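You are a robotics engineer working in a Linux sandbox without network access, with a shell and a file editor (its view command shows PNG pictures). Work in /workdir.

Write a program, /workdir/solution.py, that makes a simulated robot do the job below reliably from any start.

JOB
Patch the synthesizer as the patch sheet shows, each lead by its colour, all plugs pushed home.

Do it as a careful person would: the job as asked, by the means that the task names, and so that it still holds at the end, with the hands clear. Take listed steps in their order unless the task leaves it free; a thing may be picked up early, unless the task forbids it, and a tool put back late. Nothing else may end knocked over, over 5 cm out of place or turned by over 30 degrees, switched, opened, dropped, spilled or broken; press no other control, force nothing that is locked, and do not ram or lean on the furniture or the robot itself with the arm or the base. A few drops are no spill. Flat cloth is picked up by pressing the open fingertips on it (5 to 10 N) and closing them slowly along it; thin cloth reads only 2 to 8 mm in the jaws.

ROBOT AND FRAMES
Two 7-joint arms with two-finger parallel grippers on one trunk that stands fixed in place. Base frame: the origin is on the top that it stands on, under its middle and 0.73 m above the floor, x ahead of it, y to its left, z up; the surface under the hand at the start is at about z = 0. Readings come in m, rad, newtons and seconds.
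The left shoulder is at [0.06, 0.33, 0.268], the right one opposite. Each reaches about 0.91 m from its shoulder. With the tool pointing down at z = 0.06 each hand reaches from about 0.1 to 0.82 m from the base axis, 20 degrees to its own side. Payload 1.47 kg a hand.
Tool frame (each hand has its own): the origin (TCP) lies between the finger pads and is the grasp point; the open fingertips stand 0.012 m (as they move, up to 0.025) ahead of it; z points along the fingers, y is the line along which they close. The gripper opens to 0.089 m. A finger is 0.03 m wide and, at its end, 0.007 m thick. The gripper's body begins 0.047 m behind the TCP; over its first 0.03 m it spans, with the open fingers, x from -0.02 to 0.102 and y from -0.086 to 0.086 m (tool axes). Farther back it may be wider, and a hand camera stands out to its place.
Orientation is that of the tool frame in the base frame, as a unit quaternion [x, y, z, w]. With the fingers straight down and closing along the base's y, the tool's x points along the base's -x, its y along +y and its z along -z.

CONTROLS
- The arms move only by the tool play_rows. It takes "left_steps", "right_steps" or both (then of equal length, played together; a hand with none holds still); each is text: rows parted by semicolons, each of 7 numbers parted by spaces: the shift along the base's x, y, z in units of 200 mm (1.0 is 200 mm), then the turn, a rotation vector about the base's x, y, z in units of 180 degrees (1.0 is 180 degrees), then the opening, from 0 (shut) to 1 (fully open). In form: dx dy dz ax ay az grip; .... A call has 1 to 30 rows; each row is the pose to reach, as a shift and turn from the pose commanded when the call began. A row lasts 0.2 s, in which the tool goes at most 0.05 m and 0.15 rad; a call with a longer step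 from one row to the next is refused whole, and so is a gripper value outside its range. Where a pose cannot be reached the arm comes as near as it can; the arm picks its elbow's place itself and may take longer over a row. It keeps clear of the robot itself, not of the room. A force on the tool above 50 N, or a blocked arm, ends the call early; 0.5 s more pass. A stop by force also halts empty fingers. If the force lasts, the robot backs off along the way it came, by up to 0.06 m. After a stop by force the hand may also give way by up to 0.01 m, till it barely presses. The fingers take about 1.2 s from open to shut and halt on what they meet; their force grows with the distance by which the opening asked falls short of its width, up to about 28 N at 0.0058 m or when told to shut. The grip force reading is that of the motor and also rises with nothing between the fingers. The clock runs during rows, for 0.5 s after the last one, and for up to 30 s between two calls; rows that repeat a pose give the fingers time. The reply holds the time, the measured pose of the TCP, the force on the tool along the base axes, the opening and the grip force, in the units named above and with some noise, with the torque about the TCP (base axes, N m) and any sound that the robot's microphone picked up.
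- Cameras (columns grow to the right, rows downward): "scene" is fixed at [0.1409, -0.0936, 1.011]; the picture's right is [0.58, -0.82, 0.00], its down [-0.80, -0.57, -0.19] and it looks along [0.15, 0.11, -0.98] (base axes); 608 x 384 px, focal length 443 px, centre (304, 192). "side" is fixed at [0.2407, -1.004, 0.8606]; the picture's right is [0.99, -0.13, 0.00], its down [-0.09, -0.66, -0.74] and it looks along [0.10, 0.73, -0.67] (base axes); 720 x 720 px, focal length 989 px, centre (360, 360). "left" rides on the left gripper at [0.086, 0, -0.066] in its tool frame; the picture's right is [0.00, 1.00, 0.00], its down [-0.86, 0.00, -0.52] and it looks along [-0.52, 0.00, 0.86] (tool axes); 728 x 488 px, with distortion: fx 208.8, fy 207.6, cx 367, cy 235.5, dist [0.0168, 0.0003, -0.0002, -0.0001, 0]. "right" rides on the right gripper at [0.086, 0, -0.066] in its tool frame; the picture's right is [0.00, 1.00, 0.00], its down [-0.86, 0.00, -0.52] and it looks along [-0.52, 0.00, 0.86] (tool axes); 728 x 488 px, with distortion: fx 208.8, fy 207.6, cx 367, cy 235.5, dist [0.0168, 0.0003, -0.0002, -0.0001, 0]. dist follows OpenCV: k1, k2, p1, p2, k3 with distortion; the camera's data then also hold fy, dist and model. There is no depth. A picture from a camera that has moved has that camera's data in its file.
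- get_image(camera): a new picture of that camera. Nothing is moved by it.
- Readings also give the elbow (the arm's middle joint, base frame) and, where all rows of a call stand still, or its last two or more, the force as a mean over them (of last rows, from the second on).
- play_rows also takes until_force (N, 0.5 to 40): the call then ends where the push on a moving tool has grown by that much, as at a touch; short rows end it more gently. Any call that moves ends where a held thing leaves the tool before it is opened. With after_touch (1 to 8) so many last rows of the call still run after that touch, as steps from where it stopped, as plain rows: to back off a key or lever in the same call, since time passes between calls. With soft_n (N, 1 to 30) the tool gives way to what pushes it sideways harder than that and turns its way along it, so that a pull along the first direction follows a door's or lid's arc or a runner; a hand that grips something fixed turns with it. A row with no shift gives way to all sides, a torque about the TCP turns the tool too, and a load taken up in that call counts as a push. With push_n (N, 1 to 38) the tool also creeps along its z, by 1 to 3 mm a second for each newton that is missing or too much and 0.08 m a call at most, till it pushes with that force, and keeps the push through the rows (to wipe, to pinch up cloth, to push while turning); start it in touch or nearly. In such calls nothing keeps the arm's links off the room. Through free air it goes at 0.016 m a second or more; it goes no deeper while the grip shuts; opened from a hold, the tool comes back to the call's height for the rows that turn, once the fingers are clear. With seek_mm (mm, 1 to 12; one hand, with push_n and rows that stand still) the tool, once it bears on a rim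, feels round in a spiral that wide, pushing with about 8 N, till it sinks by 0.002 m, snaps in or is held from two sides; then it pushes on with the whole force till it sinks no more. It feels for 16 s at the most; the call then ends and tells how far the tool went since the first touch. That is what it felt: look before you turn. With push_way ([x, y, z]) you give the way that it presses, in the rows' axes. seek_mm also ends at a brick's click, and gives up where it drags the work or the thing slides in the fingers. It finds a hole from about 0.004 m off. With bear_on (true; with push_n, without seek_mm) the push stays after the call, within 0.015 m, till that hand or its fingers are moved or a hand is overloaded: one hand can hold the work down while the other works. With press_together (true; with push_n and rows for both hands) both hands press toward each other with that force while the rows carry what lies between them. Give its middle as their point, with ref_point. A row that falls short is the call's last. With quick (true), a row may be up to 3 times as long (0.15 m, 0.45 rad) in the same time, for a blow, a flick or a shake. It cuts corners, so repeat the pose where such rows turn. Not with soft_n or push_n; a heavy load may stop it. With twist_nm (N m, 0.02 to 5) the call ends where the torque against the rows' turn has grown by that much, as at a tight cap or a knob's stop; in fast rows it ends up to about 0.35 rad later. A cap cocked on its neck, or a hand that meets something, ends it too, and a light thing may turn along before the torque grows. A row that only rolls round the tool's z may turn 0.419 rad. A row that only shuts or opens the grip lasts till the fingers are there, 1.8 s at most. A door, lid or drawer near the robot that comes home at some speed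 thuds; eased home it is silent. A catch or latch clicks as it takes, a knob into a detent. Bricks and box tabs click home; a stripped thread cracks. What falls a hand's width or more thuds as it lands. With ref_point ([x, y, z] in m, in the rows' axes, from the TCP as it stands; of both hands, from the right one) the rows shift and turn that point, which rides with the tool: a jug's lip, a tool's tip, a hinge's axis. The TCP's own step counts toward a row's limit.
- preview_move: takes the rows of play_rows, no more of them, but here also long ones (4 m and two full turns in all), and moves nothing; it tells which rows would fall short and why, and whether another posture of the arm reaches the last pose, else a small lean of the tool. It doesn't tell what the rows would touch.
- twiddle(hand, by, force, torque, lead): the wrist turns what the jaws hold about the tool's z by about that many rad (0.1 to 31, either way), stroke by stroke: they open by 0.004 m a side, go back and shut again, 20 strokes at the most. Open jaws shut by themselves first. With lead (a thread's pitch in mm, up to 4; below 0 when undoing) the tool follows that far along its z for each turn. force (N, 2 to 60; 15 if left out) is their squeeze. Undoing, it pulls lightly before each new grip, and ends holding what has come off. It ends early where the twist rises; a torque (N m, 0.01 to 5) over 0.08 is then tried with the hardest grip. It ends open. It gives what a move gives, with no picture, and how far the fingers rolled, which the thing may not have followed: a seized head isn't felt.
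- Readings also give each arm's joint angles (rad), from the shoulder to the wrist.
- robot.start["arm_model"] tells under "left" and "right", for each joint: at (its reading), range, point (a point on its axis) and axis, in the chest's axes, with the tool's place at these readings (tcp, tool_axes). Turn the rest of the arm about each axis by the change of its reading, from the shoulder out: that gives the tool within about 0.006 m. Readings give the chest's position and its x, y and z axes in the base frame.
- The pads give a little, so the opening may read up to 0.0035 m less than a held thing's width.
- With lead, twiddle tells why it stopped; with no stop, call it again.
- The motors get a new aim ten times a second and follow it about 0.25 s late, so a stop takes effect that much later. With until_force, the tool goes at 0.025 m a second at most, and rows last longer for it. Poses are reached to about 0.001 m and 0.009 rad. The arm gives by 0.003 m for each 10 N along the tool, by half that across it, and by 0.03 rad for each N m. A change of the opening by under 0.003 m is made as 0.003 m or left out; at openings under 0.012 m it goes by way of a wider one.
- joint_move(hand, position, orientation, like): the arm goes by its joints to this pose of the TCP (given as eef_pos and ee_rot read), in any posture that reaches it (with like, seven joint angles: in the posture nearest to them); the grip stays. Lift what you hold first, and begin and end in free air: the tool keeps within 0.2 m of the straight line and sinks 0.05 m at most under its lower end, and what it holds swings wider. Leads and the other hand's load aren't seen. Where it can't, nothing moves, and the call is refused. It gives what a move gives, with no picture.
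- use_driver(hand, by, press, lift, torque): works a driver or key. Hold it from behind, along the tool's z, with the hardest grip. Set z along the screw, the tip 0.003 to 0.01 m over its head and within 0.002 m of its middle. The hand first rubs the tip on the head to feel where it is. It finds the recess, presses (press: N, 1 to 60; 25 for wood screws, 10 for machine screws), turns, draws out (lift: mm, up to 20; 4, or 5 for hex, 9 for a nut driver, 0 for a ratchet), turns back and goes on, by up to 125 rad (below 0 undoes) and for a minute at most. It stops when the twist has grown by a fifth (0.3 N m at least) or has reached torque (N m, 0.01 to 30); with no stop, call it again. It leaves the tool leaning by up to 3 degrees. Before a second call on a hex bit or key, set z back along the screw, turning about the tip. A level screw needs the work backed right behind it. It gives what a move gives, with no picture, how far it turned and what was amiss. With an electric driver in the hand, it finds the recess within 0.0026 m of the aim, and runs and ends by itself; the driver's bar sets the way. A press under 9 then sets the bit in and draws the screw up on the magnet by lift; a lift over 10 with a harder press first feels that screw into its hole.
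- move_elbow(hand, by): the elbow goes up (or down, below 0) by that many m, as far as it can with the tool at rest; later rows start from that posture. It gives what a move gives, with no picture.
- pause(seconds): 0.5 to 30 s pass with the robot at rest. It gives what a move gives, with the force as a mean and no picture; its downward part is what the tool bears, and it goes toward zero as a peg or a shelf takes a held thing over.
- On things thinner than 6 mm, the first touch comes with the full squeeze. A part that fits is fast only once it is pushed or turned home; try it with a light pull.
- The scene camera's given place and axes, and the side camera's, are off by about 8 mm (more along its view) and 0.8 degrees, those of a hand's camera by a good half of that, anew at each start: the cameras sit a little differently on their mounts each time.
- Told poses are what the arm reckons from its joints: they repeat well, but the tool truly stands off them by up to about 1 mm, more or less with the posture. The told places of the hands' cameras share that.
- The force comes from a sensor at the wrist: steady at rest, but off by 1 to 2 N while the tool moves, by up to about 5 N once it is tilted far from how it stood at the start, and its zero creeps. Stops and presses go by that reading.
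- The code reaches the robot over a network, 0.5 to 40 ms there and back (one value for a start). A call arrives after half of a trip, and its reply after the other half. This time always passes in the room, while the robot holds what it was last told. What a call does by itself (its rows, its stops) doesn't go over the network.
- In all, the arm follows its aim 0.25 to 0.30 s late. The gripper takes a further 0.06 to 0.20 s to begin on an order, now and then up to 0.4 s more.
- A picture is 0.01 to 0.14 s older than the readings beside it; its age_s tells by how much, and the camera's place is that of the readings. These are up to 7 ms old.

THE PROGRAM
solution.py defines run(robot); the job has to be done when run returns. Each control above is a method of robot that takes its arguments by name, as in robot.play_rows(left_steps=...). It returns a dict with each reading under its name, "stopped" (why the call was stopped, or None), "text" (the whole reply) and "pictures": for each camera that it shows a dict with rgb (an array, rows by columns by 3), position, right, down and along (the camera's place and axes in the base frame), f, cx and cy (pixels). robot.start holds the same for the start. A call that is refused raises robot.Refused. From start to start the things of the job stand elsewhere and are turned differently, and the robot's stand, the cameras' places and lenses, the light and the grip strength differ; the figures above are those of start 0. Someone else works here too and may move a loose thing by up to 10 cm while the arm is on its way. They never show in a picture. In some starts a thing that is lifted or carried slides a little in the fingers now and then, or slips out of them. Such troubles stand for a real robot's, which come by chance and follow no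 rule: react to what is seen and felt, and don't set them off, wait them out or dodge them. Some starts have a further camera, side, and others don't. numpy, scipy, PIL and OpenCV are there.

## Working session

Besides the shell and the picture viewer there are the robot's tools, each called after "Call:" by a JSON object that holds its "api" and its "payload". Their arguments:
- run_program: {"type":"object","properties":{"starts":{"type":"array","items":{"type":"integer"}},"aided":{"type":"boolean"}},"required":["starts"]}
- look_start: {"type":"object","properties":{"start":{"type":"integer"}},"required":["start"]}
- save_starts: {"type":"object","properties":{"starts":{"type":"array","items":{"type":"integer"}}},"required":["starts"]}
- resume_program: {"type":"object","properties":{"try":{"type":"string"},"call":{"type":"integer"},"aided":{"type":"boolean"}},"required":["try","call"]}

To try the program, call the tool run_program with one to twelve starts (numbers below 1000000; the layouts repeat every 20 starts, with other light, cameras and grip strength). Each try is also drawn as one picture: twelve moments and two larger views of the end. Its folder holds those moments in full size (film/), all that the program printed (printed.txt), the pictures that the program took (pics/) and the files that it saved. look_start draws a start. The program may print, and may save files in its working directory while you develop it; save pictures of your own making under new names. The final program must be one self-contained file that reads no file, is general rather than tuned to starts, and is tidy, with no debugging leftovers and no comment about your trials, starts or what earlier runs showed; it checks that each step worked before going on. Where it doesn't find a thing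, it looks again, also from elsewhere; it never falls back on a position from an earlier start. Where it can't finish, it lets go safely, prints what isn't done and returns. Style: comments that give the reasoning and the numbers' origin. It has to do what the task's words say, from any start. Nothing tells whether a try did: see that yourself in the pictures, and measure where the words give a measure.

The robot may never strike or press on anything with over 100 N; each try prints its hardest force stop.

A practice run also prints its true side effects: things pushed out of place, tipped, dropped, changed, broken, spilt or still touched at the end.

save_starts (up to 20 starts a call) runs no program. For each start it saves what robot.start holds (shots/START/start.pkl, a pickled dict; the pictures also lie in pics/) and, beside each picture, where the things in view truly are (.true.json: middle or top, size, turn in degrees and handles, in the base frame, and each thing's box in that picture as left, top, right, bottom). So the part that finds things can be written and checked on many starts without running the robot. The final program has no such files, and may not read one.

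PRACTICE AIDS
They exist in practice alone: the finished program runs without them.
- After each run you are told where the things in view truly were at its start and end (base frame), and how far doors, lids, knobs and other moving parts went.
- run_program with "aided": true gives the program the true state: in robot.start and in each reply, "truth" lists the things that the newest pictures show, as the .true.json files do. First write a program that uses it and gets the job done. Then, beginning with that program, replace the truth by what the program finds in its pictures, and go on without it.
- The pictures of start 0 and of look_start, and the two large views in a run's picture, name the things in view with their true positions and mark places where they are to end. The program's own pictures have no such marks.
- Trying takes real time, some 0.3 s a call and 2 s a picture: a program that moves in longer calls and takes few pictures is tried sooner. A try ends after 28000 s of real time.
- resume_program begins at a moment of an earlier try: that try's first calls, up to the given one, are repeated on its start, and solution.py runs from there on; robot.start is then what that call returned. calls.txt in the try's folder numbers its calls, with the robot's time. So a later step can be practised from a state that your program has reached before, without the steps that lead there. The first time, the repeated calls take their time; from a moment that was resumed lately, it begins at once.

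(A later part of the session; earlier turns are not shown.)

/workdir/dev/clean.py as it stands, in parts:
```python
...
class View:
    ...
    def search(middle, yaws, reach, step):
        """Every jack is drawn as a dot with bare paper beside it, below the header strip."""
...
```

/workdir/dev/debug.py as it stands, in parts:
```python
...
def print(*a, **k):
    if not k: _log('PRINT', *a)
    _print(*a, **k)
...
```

Call:
{"api": "run_program", "payload": {"starts": [340,341,342,343,344,346,348,349,353,354,356,357]}}

```text
start 340: the program ran to its end; ended at 1418 s after 714 calls; force stops 0; side effects: none; picture: runs/038_start340/film.png
truly, at the start (base frame, m): yellow synthesizer lead middle [0.414, -0.238, 0.013]; yellow synthesizer plug middle [0.274, -0.216, 0.017], turned -90.0 degrees; yellow synthesizer plug middle [0.274, -0.26, 0.017], turned -90.0 degrees; green synthesizer lead middle [0.414, 0.287, 0.013]; green synthesizer plug middle [0.273, 0.309, 0.017], turned -90.0 degrees; green synthesizer plug middle [0.273, 0.265, 0.017], turned -90.0 degrees; red synthesizer lead middle [0.414, -0.333, 0.013]; red synthesizer plug middle [0.274, -0.311, 0.017], turned -90.0 degrees; red synthesizer plug middle [0.274, -0.355, 0.017], turned -90.0 degrees; blue synthesizer lead middle [0.414, 0.192, 0.013]; blue synthesizer plug middle [0.273, 0.214, 0.017], turned -90.0 degrees; blue synthesizer plug middle [0.273, 0.17, 0.017], turned -90.0 degrees; desktop synthesizer middle [0.37, -0.023, 0.045], turned -90.0 degrees; patch sheet middle [0.65, -0.045, 0.133], turned -91.0 degrees; synthesizer kit board middle [0.37, -0.023, 0.005], turned -90.0 degrees
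truly, at the end (base frame, m): yellow synthesizer lead middle [0.392, -0.063, 0.133]; yellow synthesizer plug middle [0.365, 0.052, 0.076], turned 120.0 degrees; yellow synthesizer plug middle [0.31, -0.148, 0.076], turned -120.0 degrees; green synthesizer lead middle [0.396, -0.128, 0.121]; green synthesizer plug middle [0.365, -0.148, 0.076], turned -145.0 degrees; green synthesizer plug middle [0.31, -0.048, 0.076], turned -45.0 degrees; red synthesizer lead middle [0.398, 0.047, 0.123]; red synthesizer plug middle [0.365, -0.048, 0.076], turned -92.0 degrees; red synthesizer plug middle [0.31, 0.102, 0.076], turned 17.0 degrees; blue synthesizer lead middle [0.404, 0.032, 0.124]; blue synthesizer plug middle [0.31, 0.002, 0.076], turned -88.0 degrees; blue synthesizer plug middle [0.365, 0.102, 0.076], turned 7.0 degrees
All four leads are patched.

start 341: the program ran to its end; ended at 1404 s after 710 calls; force stops 0; side effects: none; picture: runs/038_start341/film.png
truly, at the start (base frame, m): yellow synthesizer lead middle [0.414, -0.188, 0.013]; yellow synthesizer plug middle [0.274, -0.166, 0.017], turned -90.0 degrees; yellow synthesizer plug middle [0.274, -0.21, 0.017], turned -90.0 degrees; green synthesizer lead middle [0.414, 0.337, 0.013]; green synthesizer plug middle [0.274, 0.359, 0.017], turned -90.0 degrees; green synthesizer plug middle [0.274, 0.315, 0.017], turned -90.0 degrees; red synthesizer lead middle [0.414, -0.283, 0.013]; red synthesizer plug middle [0.274, -0.261, 0.017], turned -90.0 degrees; red synthesizer plug middle [0.274, -0.305, 0.017], turned -90.0 degrees; blue synthesizer lead middle [0.414, 0.242, 0.013]; blue synthesizer plug middle [0.274, 0.264, 0.017], turned -90.0 degrees; blue synthesizer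 plug middle [0.274, 0.22, 0.017], turned -90.0 degrees; desktop synthesizer middle [0.369, 0.027, 0.045], turned -90.0 degrees; patch sheet middle [0.644, 0.012, 0.133], turned -90.0 degrees; synthesizer kit board middle [0.369, 0.027, 0.005], turned -90.0 degrees
truly, at the end (base frame, m): yellow synthesizer lead middle [0.374, 0.026, 0.127]; yellow synthesizer plug middle [0.365, 0.103, 0.076], turned -124.0 degrees; yellow synthesizer plug middle [0.31, -0.097, 0.076], turned -111.0 degrees; green synthesizer lead middle [0.403, -0.041, 0.118]; green synthesizer plug middle [0.365, -0.098, 0.076], turned -149.0 degrees; green synthesizer plug middle [0.31, 0.002, 0.076], turned -35.0 degrees; red synthesizer lead middle [0.39, 0.09, 0.114]; red synthesizer plug middle [0.365, 0.002, 0.076], turned -83.0 degrees; red synthesizer plug middle [0.31, 0.152, 0.076], turned -1.0 degrees; blue synthesizer lead middle [0.399, 0.106, 0.107]; blue synthesizer plug middle [0.31, 0.052, 0.076], turned -69.0 degrees; blue synthesizer plug middle [0.365, 0.153, 0.076], turned -5.0 degrees
All four leads are patched.

start 342: the program ran to its end; ended at 1558 s after 784 calls; force stops 0; side effects: none; picture: runs/038_start342/film.png
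truly, at the start (base frame, m): yellow synthesizer lead middle [0.414, -0.296, 0.013]; yellow synthesizer plug middle [0.273, -0.274, 0.017], turned -90.0 degrees; yellow synthesizer plug middle [0.274, -0.318, 0.017], turned -90.0 degrees; green synthesizer lead middle [0.41, 0.229, 0.013]; green synthesizer plug middle [0.269, 0.251, 0.017], turned -90.0 degrees; green synthesizer plug middle [0.27, 0.207, 0.017], turned -90.0 degrees; red synthesizer lead middle [0.415, -0.39, 0.013]; red synthesizer plug middle [0.274, -0.369, 0.017], turned -90.0 degrees; red synthesizer plug middle [0.274, -0.413, 0.017], turned -90.0 degrees; blue synthesizer lead middle [0.411, 0.135, 0.013]; blue synthesizer plug middle [0.27, 0.156, 0.017], turned -90.0 degrees; blue synthesizer plug middle [0.27, 0.112, 0.017], turned -90.0 degrees; desktop synthesizer middle [0.368, -0.081, 0.045], turned -90.0 degrees; synthesizer kit board middle [0.368, -0.081, 0.005], turned -90.0 degrees; patch sheet middle [0.649, -0.054, 0.133], turned -90.0 degrees
truly, at the end (base frame, m): yellow synthesizer lead middle [0.382, -0.125, 0.167]; yellow synthesizer plug middle [0.362, -0.006, 0.076], turned 127.0 degrees; yellow synthesizer plug middle [0.309, -0.206, 0.076], turned -152.0 degrees; green synthesizer lead middle [0.354, -0.138, 0.209]; green synthesizer plug middle [0.364, -0.205, 0.076], turned 56.0 degrees; green synthesizer plug middle [0.308, -0.106, 0.076], turned -113.0 degrees; red synthesizer lead middle [0.371, -0.009, 0.118]; red synthesizer plug middle [0.363, -0.105, 0.076], turned 107.0 degrees; red synthesizer plug middle [0.307, 0.044, 0.076], turned 17.0 degrees; blue synthesizer lead middle [0.377, -0.051, 0.119]; blue synthesizer plug middle [0.362, 0.044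, 0.076], turned -170.0 degrees; blue synthesizer plug middle [0.308, -0.056, 0.076], turned -28.0 degrees
All four leads are patched.

start 343: the program ran to its end; ended at 1368 s after 699 calls; force stops 0; side effects: none; picture: runs/038_start343/film.png
truly, at the start (base frame, m): yellow synthesizer lead middle [0.415, -0.181, 0.013]; yellow synthesizer plug middle [0.274, -0.159, 0.017], turned -90.0 degrees; yellow synthesizer plug middle [0.274, -0.203, 0.017], turned -90.0 degrees; green synthesizer lead middle [0.415, 0.344, 0.013]; green synthesizer plug middle [0.274, 0.366, 0.017], turned -90.0 degrees; green synthesizer plug middle [0.274, 0.322, 0.017], turned -90.0 degrees; red synthesizer lead middle [0.415, -0.276, 0.013]; red synthesizer plug middle [0.274, -0.254, 0.017], turned -90.0 degrees; red synthesizer plug middle [0.274, -0.298, 0.017], turned -90.0 degrees; blue synthesizer lead middle [0.415, 0.249, 0.013]; blue synthesizer plug middle [0.274, 0.271, 0.017], turned -90.0 degrees; blue synthesizer plug middle [0.274, 0.227, 0.017], turned -90.0 degrees; desktop synthesizer middle [0.37, 0.034, 0.045], turned -90.0 degrees; patch sheet middle [0.645, 0.027, 0.133], turned -90.0 degrees; synthesizer kit board middle [0.37, 0.034, 0.005], turned -90.0 degrees
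truly, at the end (base frame, m): yellow synthesizer lead middle [0.388, 0.015, 0.122]; yellow synthesizer plug middle [0.365, 0.109, 0.076], turned -128.0 degrees; yellow synthesizer plug middle [0.311, -0.091, 0.076], turned -121.0 degrees; green synthesizer lead middle [0.404, -0.032, 0.118]; green synthesizer plug middle [0.365, -0.091, 0.076], turned -129.0 degrees; green synthesizer plug middle [0.311, 0.009, 0.076], turned -36.0 degrees; red synthesizer lead middle [0.387, 0.098, 0.114]; red synthesizer plug middle [0.365, 0.009, 0.076], turned -84.0 degrees; red synthesizer plug middle [0.311, 0.159, 0.076], turned 19.0 degrees; blue synthesizer lead middle [0.396, 0.109, 0.106]; blue synthesizer plug middle [0.311, 0.059, 0.076], turned -75.0 degrees; blue synthesizer plug middle [0.365, 0.159, 0.076], turned -10.0 degrees
The right hand is held back on its way up.
The right hand is held back on its way up.
All four leads are patched.

start 344: the program ran to its end; ended at 1380 s after 700 calls; force stops 0; side effects: none; picture: runs/038_start344/film.png
truly, at the start (base frame, m): yellow synthesizer lead middle [0.416, -0.201, 0.013]; yellow synthesizer plug middle [0.275, -0.179, 0.017], turned -90.0 degrees; yellow synthesizer plug middle [0.275, -0.223, 0.017], turned -90.0 degrees; green synthesizer lead middle [0.414, 0.324, 0.013]; green synthesizer plug middle [0.274, 0.346, 0.017], turned -90.0 degrees; green synthesizer plug middle [0.274, 0.302, 0.017], turned -90.0 degrees; red synthesizer lead middle [0.417, -0.296, 0.013]; red synthesizer plug middle [0.276, -0.274, 0.017], turned -90.0 degrees; red synthesizer plug middle [0.276, -0.318, 0.017], turned -90.0 degrees; blue synthesizer lead middle [0.414, 0.229, 0.013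]; blue synthesizer plug middle [0.274, 0.251, 0.017], turned -90.0 degrees; blue synthesizer plug middle [0.274, 0.207, 0.017], turned -90.0 degrees; desktop synthesizer middle [0.371, 0.014, 0.045], turned -90.0 degrees; synthesizer kit board middle [0.371, 0.014, 0.005], turned -90.0 degrees; patch sheet middle [0.645, 0.027, 0.133], turned -90.0 degrees
truly, at the end (base frame, m): yellow synthesizer lead middle [0.287, 0.011, 0.156]; yellow synthesizer plug middle [0.366, 0.089, 0.076], turned -79.0 degrees; yellow synthesizer plug middle [0.311, -0.111, 0.076], turned -112.0 degrees; green synthesizer lead middle [0.405, -0.052, 0.12]; green synthesizer plug middle [0.366, -0.111, 0.076], turned -136.0 degrees; green synthesizer plug middle [0.311, -0.011, 0.076], turned -36.0 degrees; red synthesizer lead middle [0.396, 0.086, 0.124]; red synthesizer plug middle [0.366, -0.011, 0.076], turned -83.0 degrees; red synthesizer plug middle [0.31, 0.139, 0.076], turned 12.0 degrees; blue synthesizer lead middle [0.404, 0.064, 0.127]; blue synthesizer plug middle [0.311, 0.039, 0.076], turned -72.0 degrees; blue synthesizer plug middle [0.365, 0.139, 0.076], turned -9.0 degrees
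All four leads are patched.

start 346: the program ran to its end; ended at 1352 s after 697 calls; force stops 0; side effects: none; picture: runs/038_start346/film.png
truly, at the start (base frame, m): yellow synthesizer lead middle [0.412, -0.227, 0.013]; yellow synthesizer plug middle [0.272, -0.205, 0.017], turned -90.0 degrees; yellow synthesizer plug middle [0.272, -0.249, 0.017], turned -90.0 degrees; green synthesizer lead middle [0.409, 0.298, 0.013]; green synthesizer plug middle [0.268, 0.32, 0.017], turned -90.0 degrees; green synthesizer plug middle [0.268, 0.276, 0.017], turned -90.0 degrees; red synthesizer lead middle [0.413, -0.321, 0.013]; red synthesizer plug middle [0.272, -0.3, 0.017], turned -90.0 degrees; red synthesizer plug middle [0.273, -0.344, 0.017], turned -90.0 degrees; blue synthesizer lead middle [0.409, 0.204, 0.013]; blue synthesizer plug middle [0.269, 0.225, 0.017], turned -90.0 degrees; blue synthesizer plug middle [0.269, 0.181, 0.017], turned -90.0 degrees; desktop synthesizer middle [0.366, -0.012, 0.045], turned -90.0 degrees; synthesizer kit board middle [0.366, -0.012, 0.005], turned -90.0 degrees; patch sheet middle [0.645, -0.023, 0.133], turned -90.0 degrees
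truly, at the end (base frame, m): yellow synthesizer lead middle [0.285, -0.006, 0.134]; yellow synthesizer plug middle [0.361, 0.063, 0.076], turned -122.0 degrees; yellow synthesizer plug middle [0.307, -0.137, 0.076], turned -121.0 degrees; green synthesizer lead middle [0.333, -0.15, 0.109]; green synthesizer plug middle [0.362, -0.137, 0.076], turned -149.0 degrees; green synthesizer plug middle [0.307, -0.037, 0.076], turned -77.0 degrees; red synthesizer lead middle [0.39, 0.048, 0.159]; red synthesizer plug middle [0.362, -0.037, 0.076], turned -86.0 degrees; red synthesizer plug middle [0.306, 0.113, 0.076], turned -1.0 degrees; blue synthesizer lead middle [0.397, 0.058, 0.153]; blue synthesizer plug middle [0.307, 0.013, 0.076], turned -96.0 degrees; blue synthesizer plug middle [0.361, 0.113, 0.076], turned 6.0 degrees
All four leads are patched.

start 348: the program ran to its end; ended at 1561 s after 797 calls; force stops 0; side effects: none; picture: runs/038_start348/film.png
truly, at the start (base frame, m): yellow synthesizer lead middle [0.414, -0.238, 0.013]; yellow synthesizer plug middle [0.274, -0.216, 0.017], turned -90.0 degrees; yellow synthesizer plug middle [0.274, -0.26, 0.017], turned -90.0 degrees; green synthesizer lead middle [0.414, 0.287, 0.013]; green synthesizer plug middle [0.273, 0.309, 0.017], turned -90.0 degrees; green synthesizer plug middle [0.273, 0.265, 0.017], turned -90.0 degrees; red synthesizer lead middle [0.414, -0.333, 0.013]; red synthesizer plug middle [0.274, -0.311, 0.017], turned -90.0 degrees; red synthesizer plug middle [0.274, -0.355, 0.017], turned -90.0 degrees; blue synthesizer lead middle [0.414, 0.192, 0.013]; blue synthesizer plug middle [0.273, 0.214, 0.017], turned -90.0 degrees; blue synthesizer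 plug middle [0.273, 0.17, 0.017], turned -90.0 degrees; desktop synthesizer middle [0.37, -0.023, 0.045], turned -90.0 degrees; synthesizer kit board middle [0.37, -0.023, 0.005], turned -90.0 degrees; patch sheet middle [0.643, -0.004, 0.133], turned -90.0 degrees
truly, at the end (base frame, m): yellow synthesizer lead middle [0.292, -0.03, 0.173]; yellow synthesizer plug middle [0.365, 0.052, 0.076], turned -92.0 degrees; yellow synthesizer plug middle [0.31, -0.148, 0.076], turned -121.0 degrees; green synthesizer lead middle [0.375, -0.153, 0.121]; green synthesizer plug middle [0.365, -0.148, 0.076], turned -151.0 degrees; green synthesizer plug middle [0.31, -0.048, 0.076], turned -50.0 degrees; red synthesizer lead middle [0.397, 0.048, 0.118]; red synthesizer plug middle [0.365, -0.048, 0.076], turned -89.0 degrees; red synthesizer plug middle [0.31, 0.102, 0.076], turned 15.0 degrees; blue synthesizer lead middle [0.403, 0.032, 0.122]; blue synthesizer plug middle [0.31, 0.002, 0.076], turned -86.0 degrees; blue synthesizer plug middle [0.365, 0.102, 0.076], turned -5.0 degrees
The left hand is held back on its way up.
A cord has tugged at the hand.
Trouble: the yellow plug could not be drawn out.
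All four leads are patched.

start 349: the program ran to its end; ended at 1475 s after 709 calls; force stops 0; side effects: none; picture: runs/038_start349/film.png
truly, at the start (base frame, m): yellow synthesizer lead middle [0.363, -0.208, 0.013]; yellow synthesizer plug middle [0.222, -0.189, 0.017], turned -89.0 degrees; yellow synthesizer plug middle [0.223, -0.233, 0.017], turned -89.0 degrees; green synthesizer lead middle [0.353, 0.317, 0.013]; green synthesizer plug middle [0.212, 0.336, 0.017], turned -89.0 degrees; green synthesizer plug middle [0.213, 0.292, 0.017], turned -89.0 degrees; red synthesizer lead middle [0.365, -0.303, 0.013]; red synthesizer plug middle [0.224, -0.284, 0.017], turned -89.0 degrees; red synthesizer plug middle [0.225, -0.328, 0.017], turned -89.0 degrees; blue synthesizer lead middle [0.354, 0.222, 0.013]; blue synthesizer plug middle [0.214, 0.241, 0.017], turned -89.0 degrees; blue synthesizer plug middle [0.215, 0.197, 0.017], turned -89.0 degrees; desktop synthesizer middle [0.314, 0.006, 0.045], turned -89.0 degrees; synthesizer kit board middle [0.314, 0.006, 0.005], turned -89.0 degrees; patch sheet middle [0.595, 0.027, 0.133], turned -90.0 degrees
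truly, at the end (base frame, m): yellow synthesizer lead middle [0.329, -0.03, 0.139]; yellow synthesizer plug middle [0.308, 0.081, 0.076], turned 118.0 degrees; yellow synthesizer plug middle [0.257, -0.12, 0.076], turned -151.0 degrees; green synthesizer lead middle [0.349, -0.063, 0.117]; green synthesizer plug middle [0.312, -0.119, 0.076], turned -156.0 degrees; green synthesizer plug middle [0.255, -0.02, 0.076], turned -27.0 degrees; red synthesizer lead middle [0.335, 0.088, 0.126]; red synthesizer plug middle [0.31, -0.019, 0.076], turned -84.0 degrees; red synthesizer plug middle [0.252, 0.13, 0.076], turned 21.0 degrees; blue synthesizer lead middle [0.341, 0.046, 0.138]; blue synthesizer plug middle [0.307, 0.131, 0.076], turned 69.0 degrees; blue synthesizer plug middle [0.254, 0.03, 0.076], turned -34.0 degrees
All four leads are patched.

start 353: the program ran to its end; ended at 1411 s after 720 calls; force stops 0; side effects: none; picture: runs/038_start353/film.png
truly, at the start (base frame, m): yellow synthesizer lead middle [0.414, -0.238, 0.013]; yellow synthesizer plug middle [0.274, -0.216, 0.017], turned -90.0 degrees; yellow synthesizer plug middle [0.274, -0.26, 0.017], turned -90.0 degrees; green synthesizer lead middle [0.414, 0.287, 0.013]; green synthesizer plug middle [0.273, 0.309, 0.017], turned -90.0 degrees; green synthesizer plug middle [0.273, 0.265, 0.017], turned -90.0 degrees; red synthesizer lead middle [0.414, -0.333, 0.013]; red synthesizer plug middle [0.274, -0.311, 0.017], turned -90.0 degrees; red synthesizer plug middle [0.274, -0.355, 0.017], turned -90.0 degrees; blue synthesizer lead middle [0.414, 0.192, 0.013]; blue synthesizer plug middle [0.273, 0.214, 0.017], turned -90.0 degrees; blue synthesizer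 plug middle [0.273, 0.17, 0.017], turned -90.0 degrees; desktop synthesizer middle [0.37, -0.023, 0.045], turned -90.0 degrees; synthesizer kit board middle [0.37, -0.023, 0.005], turned -90.0 degrees; patch sheet middle [0.645, -0.023, 0.133], turned -90.0 degrees
truly, at the end (base frame, m): yellow synthesizer lead middle [0.386, -0.041, 0.121]; yellow synthesizer plug middle [0.365, 0.053, 0.076], turned -150.0 degrees; yellow synthesizer plug middle [0.31, -0.147, 0.076], turned -121.0 degrees; green synthesizer lead middle [0.375, -0.15, 0.13]; green synthesizer plug middle [0.365, -0.147, 0.076], turned -147.0 degrees; green synthesizer plug middle [0.31, -0.048, 0.076], turned -45.0 degrees; red synthesizer lead middle [0.389, 0.042, 0.116]; red synthesizer plug middle [0.365, -0.048, 0.076], turned -93.0 degrees; red synthesizer plug middle [0.31, 0.102, 0.076], turned 16.0 degrees; blue synthesizer lead middle [0.397, 0.054, 0.106]; blue synthesizer plug middle [0.31, 0.002, 0.076], turned -87.0 degrees; blue synthesizer plug middle [0.365, 0.103, 0.076], turned -9.0 degrees
The right hand is held back on its way up.
The right hand is held back on its way up.
The right hand is held back on its way up.
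All four leads are patched.

start 354: the program ran to its end; ended at 1395 s after 694 calls; force stops 0; side effects: none; picture: runs/038_start354/film.png
truly, at the start (base frame, m): yellow synthesizer lead middle [0.414, -0.188, 0.013]; yellow synthesizer plug middle [0.274, -0.166, 0.017], turned -90.0 degrees; yellow synthesizer plug middle [0.274, -0.21, 0.017], turned -90.0 degrees; green synthesizer lead middle [0.414, 0.337, 0.013]; green synthesizer plug middle [0.273, 0.359, 0.017], turned -90.0 degrees; green synthesizer plug middle [0.273, 0.315, 0.017], turned -90.0 degrees; red synthesizer lead middle [0.414, -0.283, 0.013]; red synthesizer plug middle [0.274, -0.261, 0.017], turned -90.0 degrees; red synthesizer plug middle [0.274, -0.305, 0.017], turned -90.0 degrees; blue synthesizer lead middle [0.414, 0.242, 0.013]; blue synthesizer plug middle [0.273, 0.264, 0.017], turned -90.0 degrees; blue synthesizer plug middle [0.273, 0.22, 0.017], turned -90.0 degrees; desktop synthesizer middle [0.369, 0.027, 0.045], turned -90.0 degrees; synthesizer kit board middle [0.369, 0.027, 0.005], turned -90.0 degrees; patch sheet middle [0.645, 0.027, 0.133], turned -90.0 degrees
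truly, at the end (base frame, m): yellow synthesizer lead middle [0.29, 0.024, 0.165]; yellow synthesizer plug middle [0.364, 0.103, 0.076], turned -85.0 degrees; yellow synthesizer plug middle [0.309, -0.097, 0.076], turned -111.0 degrees; green synthesizer lead middle [0.403, -0.04, 0.118]; green synthesizer plug middle [0.364, -0.098, 0.076], turned -151.0 degrees; green synthesizer plug middle [0.31, 0.002, 0.076], turned -36.0 degrees; red synthesizer lead middle [0.396, 0.096, 0.116]; red synthesizer plug middle [0.364, 0.003, 0.076], turned -84.0 degrees; red synthesizer plug middle [0.309, 0.152, 0.076], turned 8.0 degrees; blue synthesizer lead middle [0.403, 0.078, 0.122]; blue synthesizer plug middle [0.31, 0.052, 0.076], turned -71.0 degrees; blue synthesizer plug middle [0.364, 0.153, 0.076], turned -12.0 degrees
All four leads are patched.

start 356: the program ran to its end; ended at 1619 s after 822 calls; force stops 0; side effects: none; picture: runs/038_start356/film.png
truly, at the start (base frame, m): yellow synthesizer lead middle [0.414, -0.238, 0.013]; yellow synthesizer plug middle [0.274, -0.216, 0.017], turned -90.0 degrees; yellow synthesizer plug middle [0.274, -0.26, 0.017], turned -90.0 degrees; green synthesizer lead middle [0.414, 0.287, 0.013]; green synthesizer plug middle [0.273, 0.309, 0.017], turned -90.0 degrees; green synthesizer plug middle [0.273, 0.265, 0.017], turned -90.0 degrees; red synthesizer lead middle [0.414, -0.333, 0.013]; red synthesizer plug middle [0.274, -0.311, 0.017], turned -90.0 degrees; red synthesizer plug middle [0.274, -0.355, 0.017], turned -90.0 degrees; blue synthesizer lead middle [0.414, 0.192, 0.013]; blue synthesizer plug middle [0.273, 0.214, 0.017], turned -90.0 degrees; blue synthesizer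 plug middle [0.273, 0.17, 0.017], turned -90.0 degrees; desktop synthesizer middle [0.37, -0.023, 0.045], turned -90.0 degrees; synthesizer kit board middle [0.37, -0.023, 0.005], turned -90.0 degrees; patch sheet middle [0.645, -0.023, 0.133], turned -90.0 degrees
truly, at the end (base frame, m): yellow synthesizer lead middle [0.395, -0.058, 0.143]; yellow synthesizer plug middle [0.364, 0.052, 0.076], turned -144.0 degrees; yellow synthesizer plug middle [0.31, -0.148, 0.076], turned -122.0 degrees; green synthesizer lead middle [0.399, -0.065, 0.158]; green synthesizer plug middle [0.31, -0.048, 0.076], turned 171.0 degrees; green synthesizer plug middle [0.365, -0.148, 0.076], turned -108.0 degrees; red synthesizer lead middle [0.394, 0.049, 0.135]; red synthesizer plug middle [0.365, -0.048, 0.076], turned -94.0 degrees; red synthesizer plug middle [0.31, 0.102, 0.076], turned 21.0 degrees; blue synthesizer lead middle [0.311, 0.066, 0.195]; blue synthesizer plug middle [0.309, 0.002, 0.076], turned -97.0 degrees; blue synthesizer plug middle [0.365, 0.102, 0.076], turned -98.0 degrees
Trouble: the plug slipped out of the grip.
Trouble: the green plug is not where it was.
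An arm has touched something.
Trouble: the left arm was stopped: stopped (left hand): the arm was blocked (forearm on something outside); the commanded pose is now the measured one.
All four leads are patched.

start 357: the program ran to its end; ended at 1492 s after 734 calls; force stops 0; side effects: none; picture: runs/038_start357/film.png
truly, at the start (base frame, m): yellow synthesizer lead middle [0.414, -0.238, 0.013]; yellow synthesizer plug middle [0.274, -0.216, 0.017], turned -90.0 degrees; yellow synthesizer plug middle [0.274, -0.26, 0.017], turned -90.0 degrees; green synthesizer lead middle [0.414, 0.287, 0.013]; green synthesizer plug middle [0.273, 0.309, 0.017], turned -90.0 degrees; green synthesizer plug middle [0.273, 0.265, 0.017], turned -90.0 degrees; red synthesizer lead middle [0.414, -0.333, 0.013]; red synthesizer plug middle [0.274, -0.311, 0.017], turned -90.0 degrees; red synthesizer plug middle [0.274, -0.355, 0.017], turned -90.0 degrees; blue synthesizer lead middle [0.414, 0.192, 0.013]; blue synthesizer plug middle [0.273, 0.214, 0.017], turned -90.0 degrees; blue synthesizer plug middle [0.273, 0.17, 0.017], turned -90.0 degrees; desktop synthesizer middle [0.37, -0.023, 0.045], turned -90.0 degrees; synthesizer kit board middle [0.37, -0.023, 0.005], turned -90.0 degrees; patch sheet middle [0.645, -0.023, 0.133], turned -90.0 degrees
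truly, at the end (base frame, m): yellow synthesizer lead middle [0.363, -0.065, 0.173]; yellow synthesizer plug middle [0.365, 0.052, 0.076], turned 113.0 degrees; yellow synthesizer plug middle [0.31, -0.148, 0.076], turned -121.0 degrees; green synthesizer lead middle [0.383, -0.09, 0.184]; green synthesizer plug middle [0.365, -0.148, 0.076], turned -151.0 degrees; green synthesizer plug middle [0.31, -0.048, 0.076], turned -38.0 degrees; red synthesizer lead middle [0.392, 0.051, 0.114]; red synthesizer plug middle [0.365, -0.048, 0.076], turned -97.0 degrees; red synthesizer plug middle [0.31, 0.102, 0.076], turned 14.0 degrees; blue synthesizer lead middle [0.404, 0.026, 0.145]; blue synthesizer plug middle [0.31, 0.002, 0.076], turned -97.0 degrees; blue synthesizer plug middle [0.365, 0.103, 0.076], turned 2.0 degrees
Trouble: something lies under the fingers.
All four leads are patched.
```

```bash
cd /workdir && ./sm 038_start356; grep -n -B14 -A10 "An arm has touched" runs/038_start356/log.txt | cut -c1-420
```

```text
== 038_start356synth 7 False 
0@77 red d-r OUT3 s x push_home snap 
1@196 red g-r regrip IN0 s ssnap 
2@355 green d-l thud t416 the held thing left the tool "Trouble: the plug slipped out of the grip." 
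3@427 green d-l IN3 s ssnap 
4@555 green g-l "Trouble: the green plug is not where it was." 
5@606 green g-l regrip OUT5 s ssnap 
6@766 blue d-l IN2 s x push_home snap 
7@911 blue g-l draw_out 
8@992 blue "An arm has touched something." the left forearm leant on something, up to 55 N t1031 the arm was blocked (forearm on something outside) "Trouble: the left arm was stopped: stopped (left hand): the arm was blocked (forearm on something outsid" 
9@1031 blue g-l regrip OUT0 s ssnap 
10@1210 yellow d-r IN5 s ssnap 
11@1318 yellow g-l draw_out 
12@1399 yellow g-r regrip OUT1 s x push_home snap inspect "All four leads are patched." END 
734-[1055]     joint l #439 t1015 [0.4559, 0.2858, 0.3256] q [ 0.08  0.23  0.03  1.46 -0.    2.02 -2.05] dq0.03 F [-0.3, -0.3, -0.7] w 0.0519  
735-[1056]     joint l #440 t1017 [0.4471, 0.2952, 0.3114] q [ 0.11  0.09 -0.04  1.67  0.04  1.84 -1.17] dq0.13 F [-0.3, -0.1, -0.2] w 0.0519  
736-[1057]     joint l #441 t1019 [0.4357, 0.304, 0.2936] q [ 0.1  -0.06 -0.06  1.89  0.05  1.65 -0.25] dq0.21 F [-0.3, 0.0, -0.5] w 0.0519  
737-[1057]     joint l #442 t1020 [0.4228, 0.3146, 0.272] q [-0.14 -0.2   0.13  2.09  0.08  1.47  0.64] dq0.07 F [-0.2, 0.0, -0.3] w 0.0519  
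738-[1058]     joint l #443 t1022 [0.4075, 0.3308, 0.2472] q [-0.32 -0.35  0.26  2.3   0.13  1.29  1.52] dq0.01 F [-0.1, 0.0, -0.3] w 0.0519  
739-[1059]     joint l #444 t1024 [0.3883, 0.3532, 0.2189] q [-0.41 -0.5   0.31  2.51  0.16  1.11  2.41] dq0.01 F [-0.2, 0.0, -0.5] w 0.0519  
740-[1059]     view 71 left [0.312 0.394 0.296]
741-[1060]   <- fit_plug 0.1s ([69, 70, 71], 'blue', 'c[0.3086 0.2046 0.0174] ax[-0.82   0.554 -0.144]', [[1.0, 0.99], [1.0, 0.99], [1.0, 0.99]])
742-[1060]   <- fit_plug 0.1s ([69, 70, 71], 'blue', 'c[0.3065 0.0147 0.0861] ax[-0.156  0.642 -0.751]', [[1.0, 0.97], [0.0, 0.0], [0.83, 0.76]])
743-[1060]   <- fit_plug 0.3s ([69, 70, 71], 'blue', 'c[ 0.3082 -0.0078  0.1065] ax[-0.091 -0.472  0.877]', [[0.81, 0.79], [0.0, 0.0], [0.82, 0.68]])
744-[1060]   <- fit_plug 0.1s ([69, 70, 71], 'blue', 'c[ 0.5102 -0.0508  0.0325] ax[-0.58  -0.77  -0.264]', [[0.83, 0.75], [0.0, 0.0], [0.81, 0.16]])
745-[1060]   <- find_loose 13.3s ['c[0.3086 0.2046 0.0174] ax[-0.82   0.554 -0.144]']
746-[1060]      TRUTH []
747-[1061]     joint l #445 t1026 [0.3876, 0.3528, 0.3103] q [-0.07 -0.52  0.    2.28 -0.    1.37  2.55] dq0.01 F [-0.1, 0.1, -0.6] w 0.0519  
748:[1063] PRINT An arm has touched something.
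749-[1063]   NOTE t1031 ['the left forearm leant on something, up to 55 N', 'hardest press of base, trunk or arm so far: 55 N', 'stops so far: 1', 'stopped (left hand): the arm was blocked (forearm on something outside); the commanded pose is now the measured one']
750-[1063]     joint l #446 t1031 [0.2764, 0.2013, 0.6536] q [ 0.93 -0.63  0.1   1.51  2.58 -1.27 -0.16] dq2.66 F [0.3, -0.1, -0.5] w 0.0519  ['the left forearm leant on something, up to 55 N', 'hardest press of base, trunk or arm so far: 55 N', 'stops so far: 1', 'stopped (left hand): the arm was blocked (forearm on something outside); the commanded pose is now the measured one']
751-[1063]   <- plug_in TROUBLE the left arm was stopped: stopped (left hand): the arm was blocked (forearm on something outside); the commanded pose is now the measured one 
752-[1063] PRINT Trouble: the left arm was stopped: stopped (left hand): the arm was blocked (forearm on something outside); the commanded pose is now the measured one.
753-[1063] let_go blue
754-[1063] let_go blue
755-[1063] SNAP 9 clock 1031.4
756-[1063] plug_in blue
757-[1066]     joint l #447 t1035 [0.4349, 0.1143, 0.7447] q [-0.25 -0.6   0.59  1.58  2.88 -0.32 -1.51] dq1.16 F [0.8, -0.3, 0.3] w 0.0519  ['hardest press of base, trunk or arm so far: 55 N', 'stops so far: 1']
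758-[1067]     joint l #448 t1037 [0.4661, 0.0739, 0.7274] q [-0.17 -0.5   0.71  1.68  2.2  -0.24 -1.2 ] dq0.68 F [0.4, -0.9, -0.9] w 0.0519  ['hardest press of base, trunk or arm so far: 55 N', 'stops so far: 1']
```

```bash
cd /workdir && grep -n " 1031\.\| 1026\.\| 1024\.\| 1035\." runs/038_start356/calls.txt | cut -c1-500; sed -n 757,775p runs/038_start356/log.txt | cut -c1-200; ls runs/038_start356; grep -l "leant" runs/*/log.txt; python3 - <<'P'
import glob,re
import numpy as np
big=[]
n=0
for f in sorted(glob.glob('/workdir/runs/0[23]*/log.txt')):
    for l in open(f):
        if ' joint ' in l[:22]:
            n+=1
            m=re.search(r'dq([\d.]+)',l)
            if m and float(m.group(1))>0.45: big.append((f.split('/')[-2],l[:150].strip()))
print(n,len(big))
for b in big[-60:]: print(b)
P
```

```text
515:515 1024.0 s joint_move
516:516 1024.0 s get_image
517:517 1026.3 s joint_move
518:518 1031.4 s joint_move
519:519 1035.2 s joint_move
[1066]     joint l #447 t1035 [0.4349, 0.1143, 0.7447] q [-0.25 -0.6   0.59  1.58  2.88 -0.32 -1.51] dq1.16 F [0.8, -0.3, 0.3] w 0.0519  ['hardest press of base, trunk or arm so far: 55 N', 'stops so 
[1067]     joint l #448 t1037 [0.4661, 0.0739, 0.7274] q [-0.17 -0.5   0.71  1.68  2.2  -0.24 -1.2 ] dq0.68 F [0.4, -0.9, -0.9] w 0.0519  ['hardest press of base, trunk or arm so far: 55 N', 'stops so
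[1067]     joint l #449 t1038 [0.4817, 0.0547, 0.7106] q [ 0.11 -0.4   0.6   1.85  1.44 -0.3  -0.71] dq0.03 F [0.5, -0.4, -0.4] w 0.0519  ['hardest press of base, trunk or arm so far: 55 N', 'stops so
[1068]     joint l #450 t1040 [0.5455, 0.1331, 0.6943] q [ 0.05 -0.43  0.29  1.91  0.68  0.22 -1.56] dq0.02 F [0.4, -0.4, -0.3] w 0.0519  ['hardest press of base, trunk or arm so far: 55 N', 'stops so
[1069]     joint l #451 t1043 [0.5608, 0.33, 0.5721] q [-0.01 -0.45  0.01  1.95  0.01  0.7  -2.31] dq0.01 F [0.3, 0.0, -0.3] w 0.0519  ['hardest press of base, trunk or arm so far: 55 N', 'stops so fa
[1070]     joint r #452 t1044 [0.3722, -0.0794, 0.3386] q [ 0.51 -0.28  0.01  2.04  0.27  1.4  -1.62] dq0.01 F [-0.2, 0.1, -0.3] w 0.0299  ['hardest press of base, trunk or arm so far: 55 N', 'stops s
[1071]     view 72 right [ 0.341 -0.015  0.418]
[1071] find_loose blue
[1072]     joint r #453 t1047 [0.5602, -0.3291, 0.5726] q [-0.02 -0.45  0.02  1.95  0.02  0.71 -2.31] dq0.02 F [-0.2, -0.3, 0.1] w 0.0299  ['hardest press of base, trunk or arm so far: 55 N', 'stops s
[1073]     joint l #454 t1049 [0.359, 0.298, 0.2215] q [ 0.47 -0.87 -0.31  2.79 -0.37  0.96 -2.74] dq0.02 F [0.1, -0.1, -0.2] w 0.0519  ['hardest press of base, trunk or arm so far: 55 N', 'stops so f
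[1073]     view 73 left [0.255 0.296 0.274]
[1074]     joint l #455 t1051 [0.3588, 0.2984, 0.3126] q [ 0.59 -0.9  -0.31  2.54 -0.35  1.25 -2.7 ] dq0.01 F [0.0, 0.0, -0.3] w 0.0519  ['hardest press of base, trunk or arm so far: 55 N', 'stops so 
[1076]     joint l #456 t1053 [0.358, 0.2672, 0.2786] q [ 0.52 -0.68 -0.14  2.5  -0.29  1.27 -1.81] dq0.00 F [0.0, 0.0, -0.8] w 0.0519  ['hardest press of base, trunk or arm so far: 55 N', 'stops so f
[1076]     joint l #457 t1054 [0.3509, 0.2393, 0.2376] q [ 0.47 -0.49  0.    2.47 -0.24  1.29 -1.01] dq0.00 F [-0.2, -0.2, -0.6] w 0.0519  ['hardest press of base, trunk or arm so far: 55 N', 'stops s
[1077]     view 74 left [0.353 0.135 0.289]
[1078]     joint l #458 t1055 [0.3509, 0.2395, 0.3132] q [ 0.47 -0.51  0.01  2.27 -0.22  1.5  -1.06] dq0.01 F [-0.2, 0.2, -0.5] w 0.0519  ['hardest press of base, trunk or arm so far: 55 N', 'stops so
[1079]     joint l #459 t1058 [0.1546, 0.2073, 0.2416] q [ 0.68 -1.04  0.3   2.71  0.07  1.64 -0.76] dq0.01 F [0.0, -0.1, -0.5] w 0.0519  ['hardest press of base, trunk or arm so far: 55 N', 'stops so
[1080]     view 75 left [0.157 0.102 0.294]
[1081]   <- fit_plug 0.1s ([73, 74, 75], 'blue', 'c[0.3085 0.2046 0.0178] ax[-0.82   0.552 -0.148]', [[1.0, 0.98], [1.0, 0.99], [1.0, 1.0]])
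calls.txt
film
film.png
log.txt
pics
printed.txt
snaps.pkl
solution.py
views.pkl
runs/009_start0/log.txt
runs/016_start2/log.txt
runs/017_start2/log.txt
runs/019_start2/log.txt
runs/021_start10/log.txt
runs/021_start6/log.txt
runs/024_start50/log.txt
runs/038_start356/log.txt
32347 77
('024_start50', '[  74]     joint r #71 t131 [0.2508, -0.2887, 0.0792] q [-0.85  0.01  0.94  2.57  0.11  1.3  -2.96] dq0.94 F [-0.1, 0.2, -0.2] w 0.0151')
('024_start50', "[ 914]     joint r #538 t1219 [0.247, -0.2604, 0.1745] q [ 0.46  0.   -0.29  2.34  0.14  1.75 -3.02] dq0.59 F [-0.6, 0.3, 1.0] w 0.03  ['hardest press")
('025_start65', "[  71]     joint r #61 t109 [0.2461, -0.2591, 0.1754] q [ 0.74 -0.01 -0.57  2.35  0.14  1.75 -3.  ] dq0.57 F [0.3, -0.4, -0.1] w 0.0299  ['head pan, t")
('025_start65', "[  84]     joint r #70 t132 [0.254, -0.2152, 0.088] q [-0.76 -0.01  1.08  2.53  0.22  1.29 -2.96] dq0.78 F [0.2, -0.4, -0.6] w 0.0151  ['head pan, til")
('025_start65', "[1152]     joint r #519 t1194 [0.2459, -0.1901, 0.0863] q [-0.23 -0.02  0.64  2.54  0.27  1.26 -2.7 ] dq0.64 F [0.5, -0.2, -0.6] w 0.0151  ['head pan,")
('025_start67', '[1039]     joint r #510 t1129 [0.2904, -0.2242, 0.0906] q [-0.36 -0.02  0.62  2.51  0.22  1.23 -2.84] dq0.62 F [1.3, -1.6, 1.5] w 0.015')
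('025_start69', '[  88]     joint r #73 t135 [0.2559, -0.2401, 0.0748] q [-0.87  0.    1.07  2.58  0.23  1.24 -2.97] dq0.77 F [0.1, -0.3, -0.2] w 0.0154')
('025_start70', "[ 513]     joint l #292 t626 [0.2297, 0.0037, 0.1618] q [ 0.7   0.02  0.51  2.2  -0.21  1.29 -0.83] dq0.51 F [-0.4, 0.2, -1.0] w 0.0156  ['head pan, t")
('025_start70', "[1585]     joint r #749 t1645 [0.2445, -0.2525, 0.1652] q [-0.49 -0.01  0.61  2.38  0.22  1.71 -2.96] dq0.61 F [-3.4, -0.8, -0.4] w 0.0224  ['head pan")
('026_start2', '[  21]     joint r #23 t39 [0.399, -0.0338, 0.2183] q [0.62 0.01 0.   2.05 0.21 1.17 0.43] dq0.52 F [-0.3, -0.2, -0.9] w 0.0296')
('026_start2', '[  22]     joint r #24 t41 [0.4049, -0.0602, 0.2165] q [ 0.56 -0.02 -0.02  2.09  0.27  1.19  1.33] dq0.68 F [0.3, -0.2, -0.1] w 0.0296')
('031_start82', '[  34]     joint r #24 t42 [0.4024, -0.0383, 0.2184] q [0.61 0.01 0.   2.06 0.22 1.17 0.42] dq0.52 F [0.8, 0.5, 0.0] w 0.0304')
('031_start82', '[  35]     joint r #25 t44 [0.4078, -0.0645, 0.2153] q [ 0.56 -0.01 -0.03  2.09  0.27  1.19  1.32] dq0.68 F [0.7, 0.5, -0.3] w 0.03')
('031_start82', '[1096]     joint l #539 t1232 [0.2897, -0.0266, 0.1243] q [ 0.81 -0.    0.19  2.37  0.    0.77 -0.04] dq0.71 F [0.3, -0.1, -0.7] w 0.036')
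('031_start85', '[  92]     joint r #65 t115 [0.2471, -0.2611, 0.1753] q [ 0.73 -0.   -0.56  2.34  0.14  1.75 -3.01] dq0.56 F [0.1, -0.3, -0.5] w 0.03')
('031_start85', '[ 107]     joint r #74 t138 [0.2557, -0.2175, 0.0887] q [-0.76 -0.    1.08  2.53  0.22  1.29 -2.96] dq0.78 F [0.3, 0.0, -0.8] w 0.0151')
('031_start85', '[1048]     joint r #512 t1153 [0.2458, -0.1882, 0.0898] q [-0.23 -0.01  0.64  2.54  0.28  1.28 -2.81] dq0.64 F [0.5, -0.6, -1.0] w 0.0151')
('031_start87', '[ 994]     joint r #466 t1067 [0.2893, -0.2234, 0.0902] q [-0.32 -0.02  0.59  2.51  0.22  1.23 -2.83] dq0.59 F [1.1, 1.3, -0.2] w 0.0152')
('031_start89', '[  94]     joint r #69 t122 [0.2479, -0.2846, 0.1524] q [ 0.35  0.02 -0.3   2.39  0.14  1.68 -3.03] dq0.60 F [0.1, -0.5, -0.1] w 0.0296')
('031_start89', '[1003]     joint r #482 t1119 [0.2469, -0.2331, 0.1751] q [ 0.49  0.02 -0.25  2.32  0.19  1.75 -2.98] dq0.55 F [0.3, -0.4, 0.1] w 0.03')
('031_start90', '[  97]     joint r #72 t132 [0.2506, -0.2878, 0.0791] q [-0.86  0.01  0.95  2.57  0.11  1.3  -2.94] dq0.81 F [-0.4, -0.9, 0.1] w 0.015')
('031_start90', '[  98]     joint r #73 t134 [0.2506, -0.2878, 0.0791] q [-0.86  0.01  0.95  2.57  0.11  1.3  -2.94] dq0.95 F [-0.2, -0.9, 0.0] w 0.015')
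('031_start90', '[1043]     joint r #488 t1124 [0.2476, -0.2593, 0.1748] q [ 0.49 -0.   -0.31  2.34  0.14  1.75 -3.02] dq0.61 F [-1.1, -1.2, 0.2] w 0.0301')
('032_start100', '[ 705]     joint l #324 t725 [0.2664, 0.3604, 0.4804] q [ 0.36 -1.1   0.14  2.29 -0.57  1.69  2.37] dq0.57 F [-0.3, 0.0, 0.1] w 0.0356')
('032_start106', '[ 430]     joint l #183 t404 [0.292, 0.2756, 0.2005] q [ 0.68  0.01 -0.54  2.2   0.08  1.8  -2.97] dq0.54 F [-0.9, -0.3, 0.8] w 0.0299')
('032_start112', "[ 401]     joint l #198 t422 [0.2974, 0.3639, 0.1982] q [-0.34  0.01  0.33  2.21 -0.12  1.79  3.02] dq0.63 F [0.3, 0.3, 0.0] w 0.03  ['head pan, tilt:")
('032_start112', "[1152]     joint r #496 t1099 [0.2933, -0.1345, 0.0909] q [-0.12  0.    0.64  2.46  0.3   1.11 -2.8 ] dq0.64 F [-0.3, -1.2, -1.0] w 0.0151  ['head pan")
('032_start113', '[ 968]     joint r #455 t1018 [0.2965, -0.2385, 0.0904] q [-0.39 -0.02  0.6   2.51  0.2   1.23 -2.85] dq0.60 F [-0.3, -2.6, 0.5] w 0.0151')
('032_start115', '[  13]     joint l #9 t17 [0.3991, 0.0346, 0.2193] q [0.62 0.01 0.   2.05 0.22 1.18 0.43] dq0.52 F [0.3, -0.3, 0.5] w 0.0299')
('032_start115', '[  14]     joint l #10 t19 [0.4048, 0.0603, 0.2161] q [ 0.56 -0.01 -0.03  2.09  0.27  1.19  1.33] dq0.68 F [0.1, -0.4, 0.2] w 0.0299')
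('032_start115', '[ 391]     joint l #201 t429 [0.2967, 0.3647, 0.1987] q [-0.35  0.01  0.34  2.21 -0.12  1.78  3.02] dq0.64 F [-0.1, -0.8, -0.1] w 0.0299')
('033_start103', '[ 800]     joint l #343 t782 [0.2973, 0.2709, 0.1979] q [ 0.24  0.02 -0.18  2.21  0.17  1.78 -2.97] dq0.48 F [-0.8, -0.7, -0.2] w 0.03')
('033_start202', '[  29]     joint r #24 t41 [0.3978, -0.038, 0.22] q [ 0.61 -0.    0.    2.06  0.21  1.18  0.42] dq0.52 F [0.0, -0.6, -0.2] w 0.0299')
('033_start202', '[ 518]     joint l #240 t545 [0.2754, 0.1837, 0.07] q [ 0.15  0.03  0.61  2.53 -0.24  1.13  2.83] dq0.47 F [0.1, -0.8, -0.3] w 0.0299')
('033_start202', '[1081]     joint l #449 t1024 [0.3286, -0.0429, 0.3114] q [ 0.06 -0.02  0.82  1.81  0.12  1.42  2.18] dq0.53 F [0.1, -0.9, -0.7] w 0.0153')
('033_start205', '[  95]     joint r #65 t118 [0.2486, -0.2621, 0.1756] q [ 0.77 -0.   -0.6   2.34  0.14  1.75 -3.02] dq0.60 F [0.3, -0.1, -0.3] w 0.03')
('033_start205', '[ 111]     joint r #74 t142 [0.2557, -0.2183, 0.0881] q [-0.79  0.    1.1   2.53  0.21  1.29 -2.95] dq0.80 F [0.6, -0.1, -0.7] w 0.0152')
('033_start205', '[1255]     joint r #531 t1236 [0.2413, -0.0569, 0.2046] q [ 1.06  0.    0.3   2.2  -0.51  1.59 -0.57] dq0.60 F [1.0, -0.4, -2.2] w 0.0356')
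('033_start209', '[ 106]     joint r #76 t138 [0.2549, -0.2391, 0.0749] q [-0.87 -0.    1.09  2.58  0.23  1.24 -2.98] dq0.79 F [-0.7, 0.6, 0.1] w 0.0151')
('033_start209', '[1191]     joint r #515 t1166 [0.2476, -0.2324, 0.1749] q [ 0.51  0.02 -0.26  2.32  0.19  1.75 -2.98] dq0.56 F [-1.0, 1.4, 0.6] w 0.03')
('033_start210', '[ 102]     joint r #73 t135 [0.2509, -0.2881, 0.0792] q [-0.84  0.02  0.92  2.57  0.1   1.3  -2.94] dq0.79 F [0.1, 0.1, 0.5] w 0.0152')
('033_start210', '[ 102]     joint r #74 t137 [0.2509, -0.2881, 0.0792] q [-0.84  0.02  0.92  2.57  0.1   1.3  -2.94] dq0.93 F [0.1, 0.1, 0.4] w 0.0152')
('033_start210', '[1239]     joint r #523 t1199 [0.2468, -0.2593, 0.1756] q [ 0.47 -0.   -0.29  2.34  0.14  1.75 -3.01] dq0.59 F [1.3, 1.8, 1.2] w 0.03')
('033_start212', '[  12]     joint l #9 t18 [0.4011, 0.0339, 0.219] q [0.62 0.01 0.   2.05 0.22 1.18 0.42] dq0.52 F [-0.3, -0.5, -0.1] w 0.03')
('033_start212', '[  13]     joint l #10 t19 [0.4064, 0.0603, 0.2153] q [ 0.56 -0.01 -0.03  2.09  0.28  1.19  1.32] dq0.68 F [0.2, -0.1, -0.3] w 0.03')
('033_start212', '[ 414]     joint l #193 t422 [0.2969, 0.364, 0.1987] q [-0.36  0.01  0.34  2.21 -0.11  1.79  3.03] dq0.64 F [-0.5, -0.9, -0.2] w 0.03')
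('033_start215', '[  11]     joint l #9 t17 [0.3977, 0.0389, 0.2199] q [ 0.6  -0.01  0.02  2.07  0.21  1.17  0.42] dq0.51 F [0.1, -0.2, 0.1] w 0.0296')
('033_start215', '[ 419]     joint l #205 t445 [0.297, 0.3639, 0.1981] q [-0.33  0.01  0.31  2.21 -0.12  1.79  3.03] dq0.61 F [0.0, 0.4, 0.3] w 0.03')
('038_start342', '[  21]     joint l #14 t23 [0.179, -0.1815, 0.2222] q [ 1.14 -0.02  0.19  2.2   0.09  0.63 -1.22] dq0.49 F [-0.1, 0.0, 0.0] w 0.0296')
('038_start342', '[  32]     joint r #22 t38 [0.4051, -0.0383, 0.2171] q [0.61 0.01 0.   2.05 0.22 1.17 0.41] dq0.53 F [-0.2, -0.4, -0.1] w 0.0296')
('038_start342', '[  32]     joint r #23 t40 [0.4112, -0.0643, 0.2148] q [ 0.56 -0.   -0.03  2.08  0.27  1.19  1.32] dq0.69 F [-0.3, -0.2, -0.1] w 0.0296')
('038_start343', '[ 753]     joint l #320 t720 [0.2965, 0.2706, 0.1984] q [ 0.42  0.02 -0.29  2.19  0.12  1.79 -3.02] dq0.59 F [0.8, 1.1, 0.2] w 0.0297')
('038_start346', '[ 552]     joint l #215 t478 [0.252, -0.0597, 0.2992] q [ 0.64 -0.02  0.87  2.01 -0.78  1.53 -1.03] dq0.88 F [0.0, 0.8, 1.1] w 0.036')
('038_start346', '[1176]     joint r #465 t1032 [0.294, -0.2278, 0.0907] q [-0.36 -0.02  0.6   2.5   0.22  1.23 -2.84] dq0.60 F [0.9, 0.0, -0.2] w 0.0152')
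('038_start348', '[1230]     joint r #465 t1058 [0.2952, -0.2386, 0.0906] q [-0.39 -0.02  0.6   2.51  0.21  1.23 -2.85] dq0.60 F [-0.8, 0.2, 0.2] w 0.0152')
('038_start356', "[1063]     joint l #446 t1031 [0.2764, 0.2013, 0.6536] q [ 0.93 -0.63  0.1   1.51  2.58 -1.27 -0.16] dq2.66 F [0.3, -0.1, -0.5] w 0.0519  ['the left f")
('038_start356', "[1066]     joint l #447 t1035 [0.4349, 0.1143, 0.7447] q [-0.25 -0.6   0.59  1.58  2.88 -0.32 -1.51] dq1.16 F [0.8, -0.3, 0.3] w 0.0519  ['hardest pre")
('038_start356', "[1067]     joint l #448 t1037 [0.4661, 0.0739, 0.7274] q [-0.17 -0.5   0.71  1.68  2.2  -0.24 -1.2 ] dq0.68 F [0.4, -0.9, -0.9] w 0.0519  ['hardest pr")
('038_start356', "[1276]     joint r #560 t1270 [0.2958, -0.2385, 0.0906] q [-0.4  -0.02  0.61  2.51  0.21  1.23 -2.86] dq0.61 F [0.1, -0.3, -0.5] w 0.0151  ['hardest p")
('038_start357', '[ 933]     joint l #360 t848 [0.2669, 0.3602, 0.4809] q [ 0.36 -1.09  0.14  2.29 -0.57  1.69  2.37] dq0.57 F [-0.9, 0.3, 0.2] w 0.0356')
```

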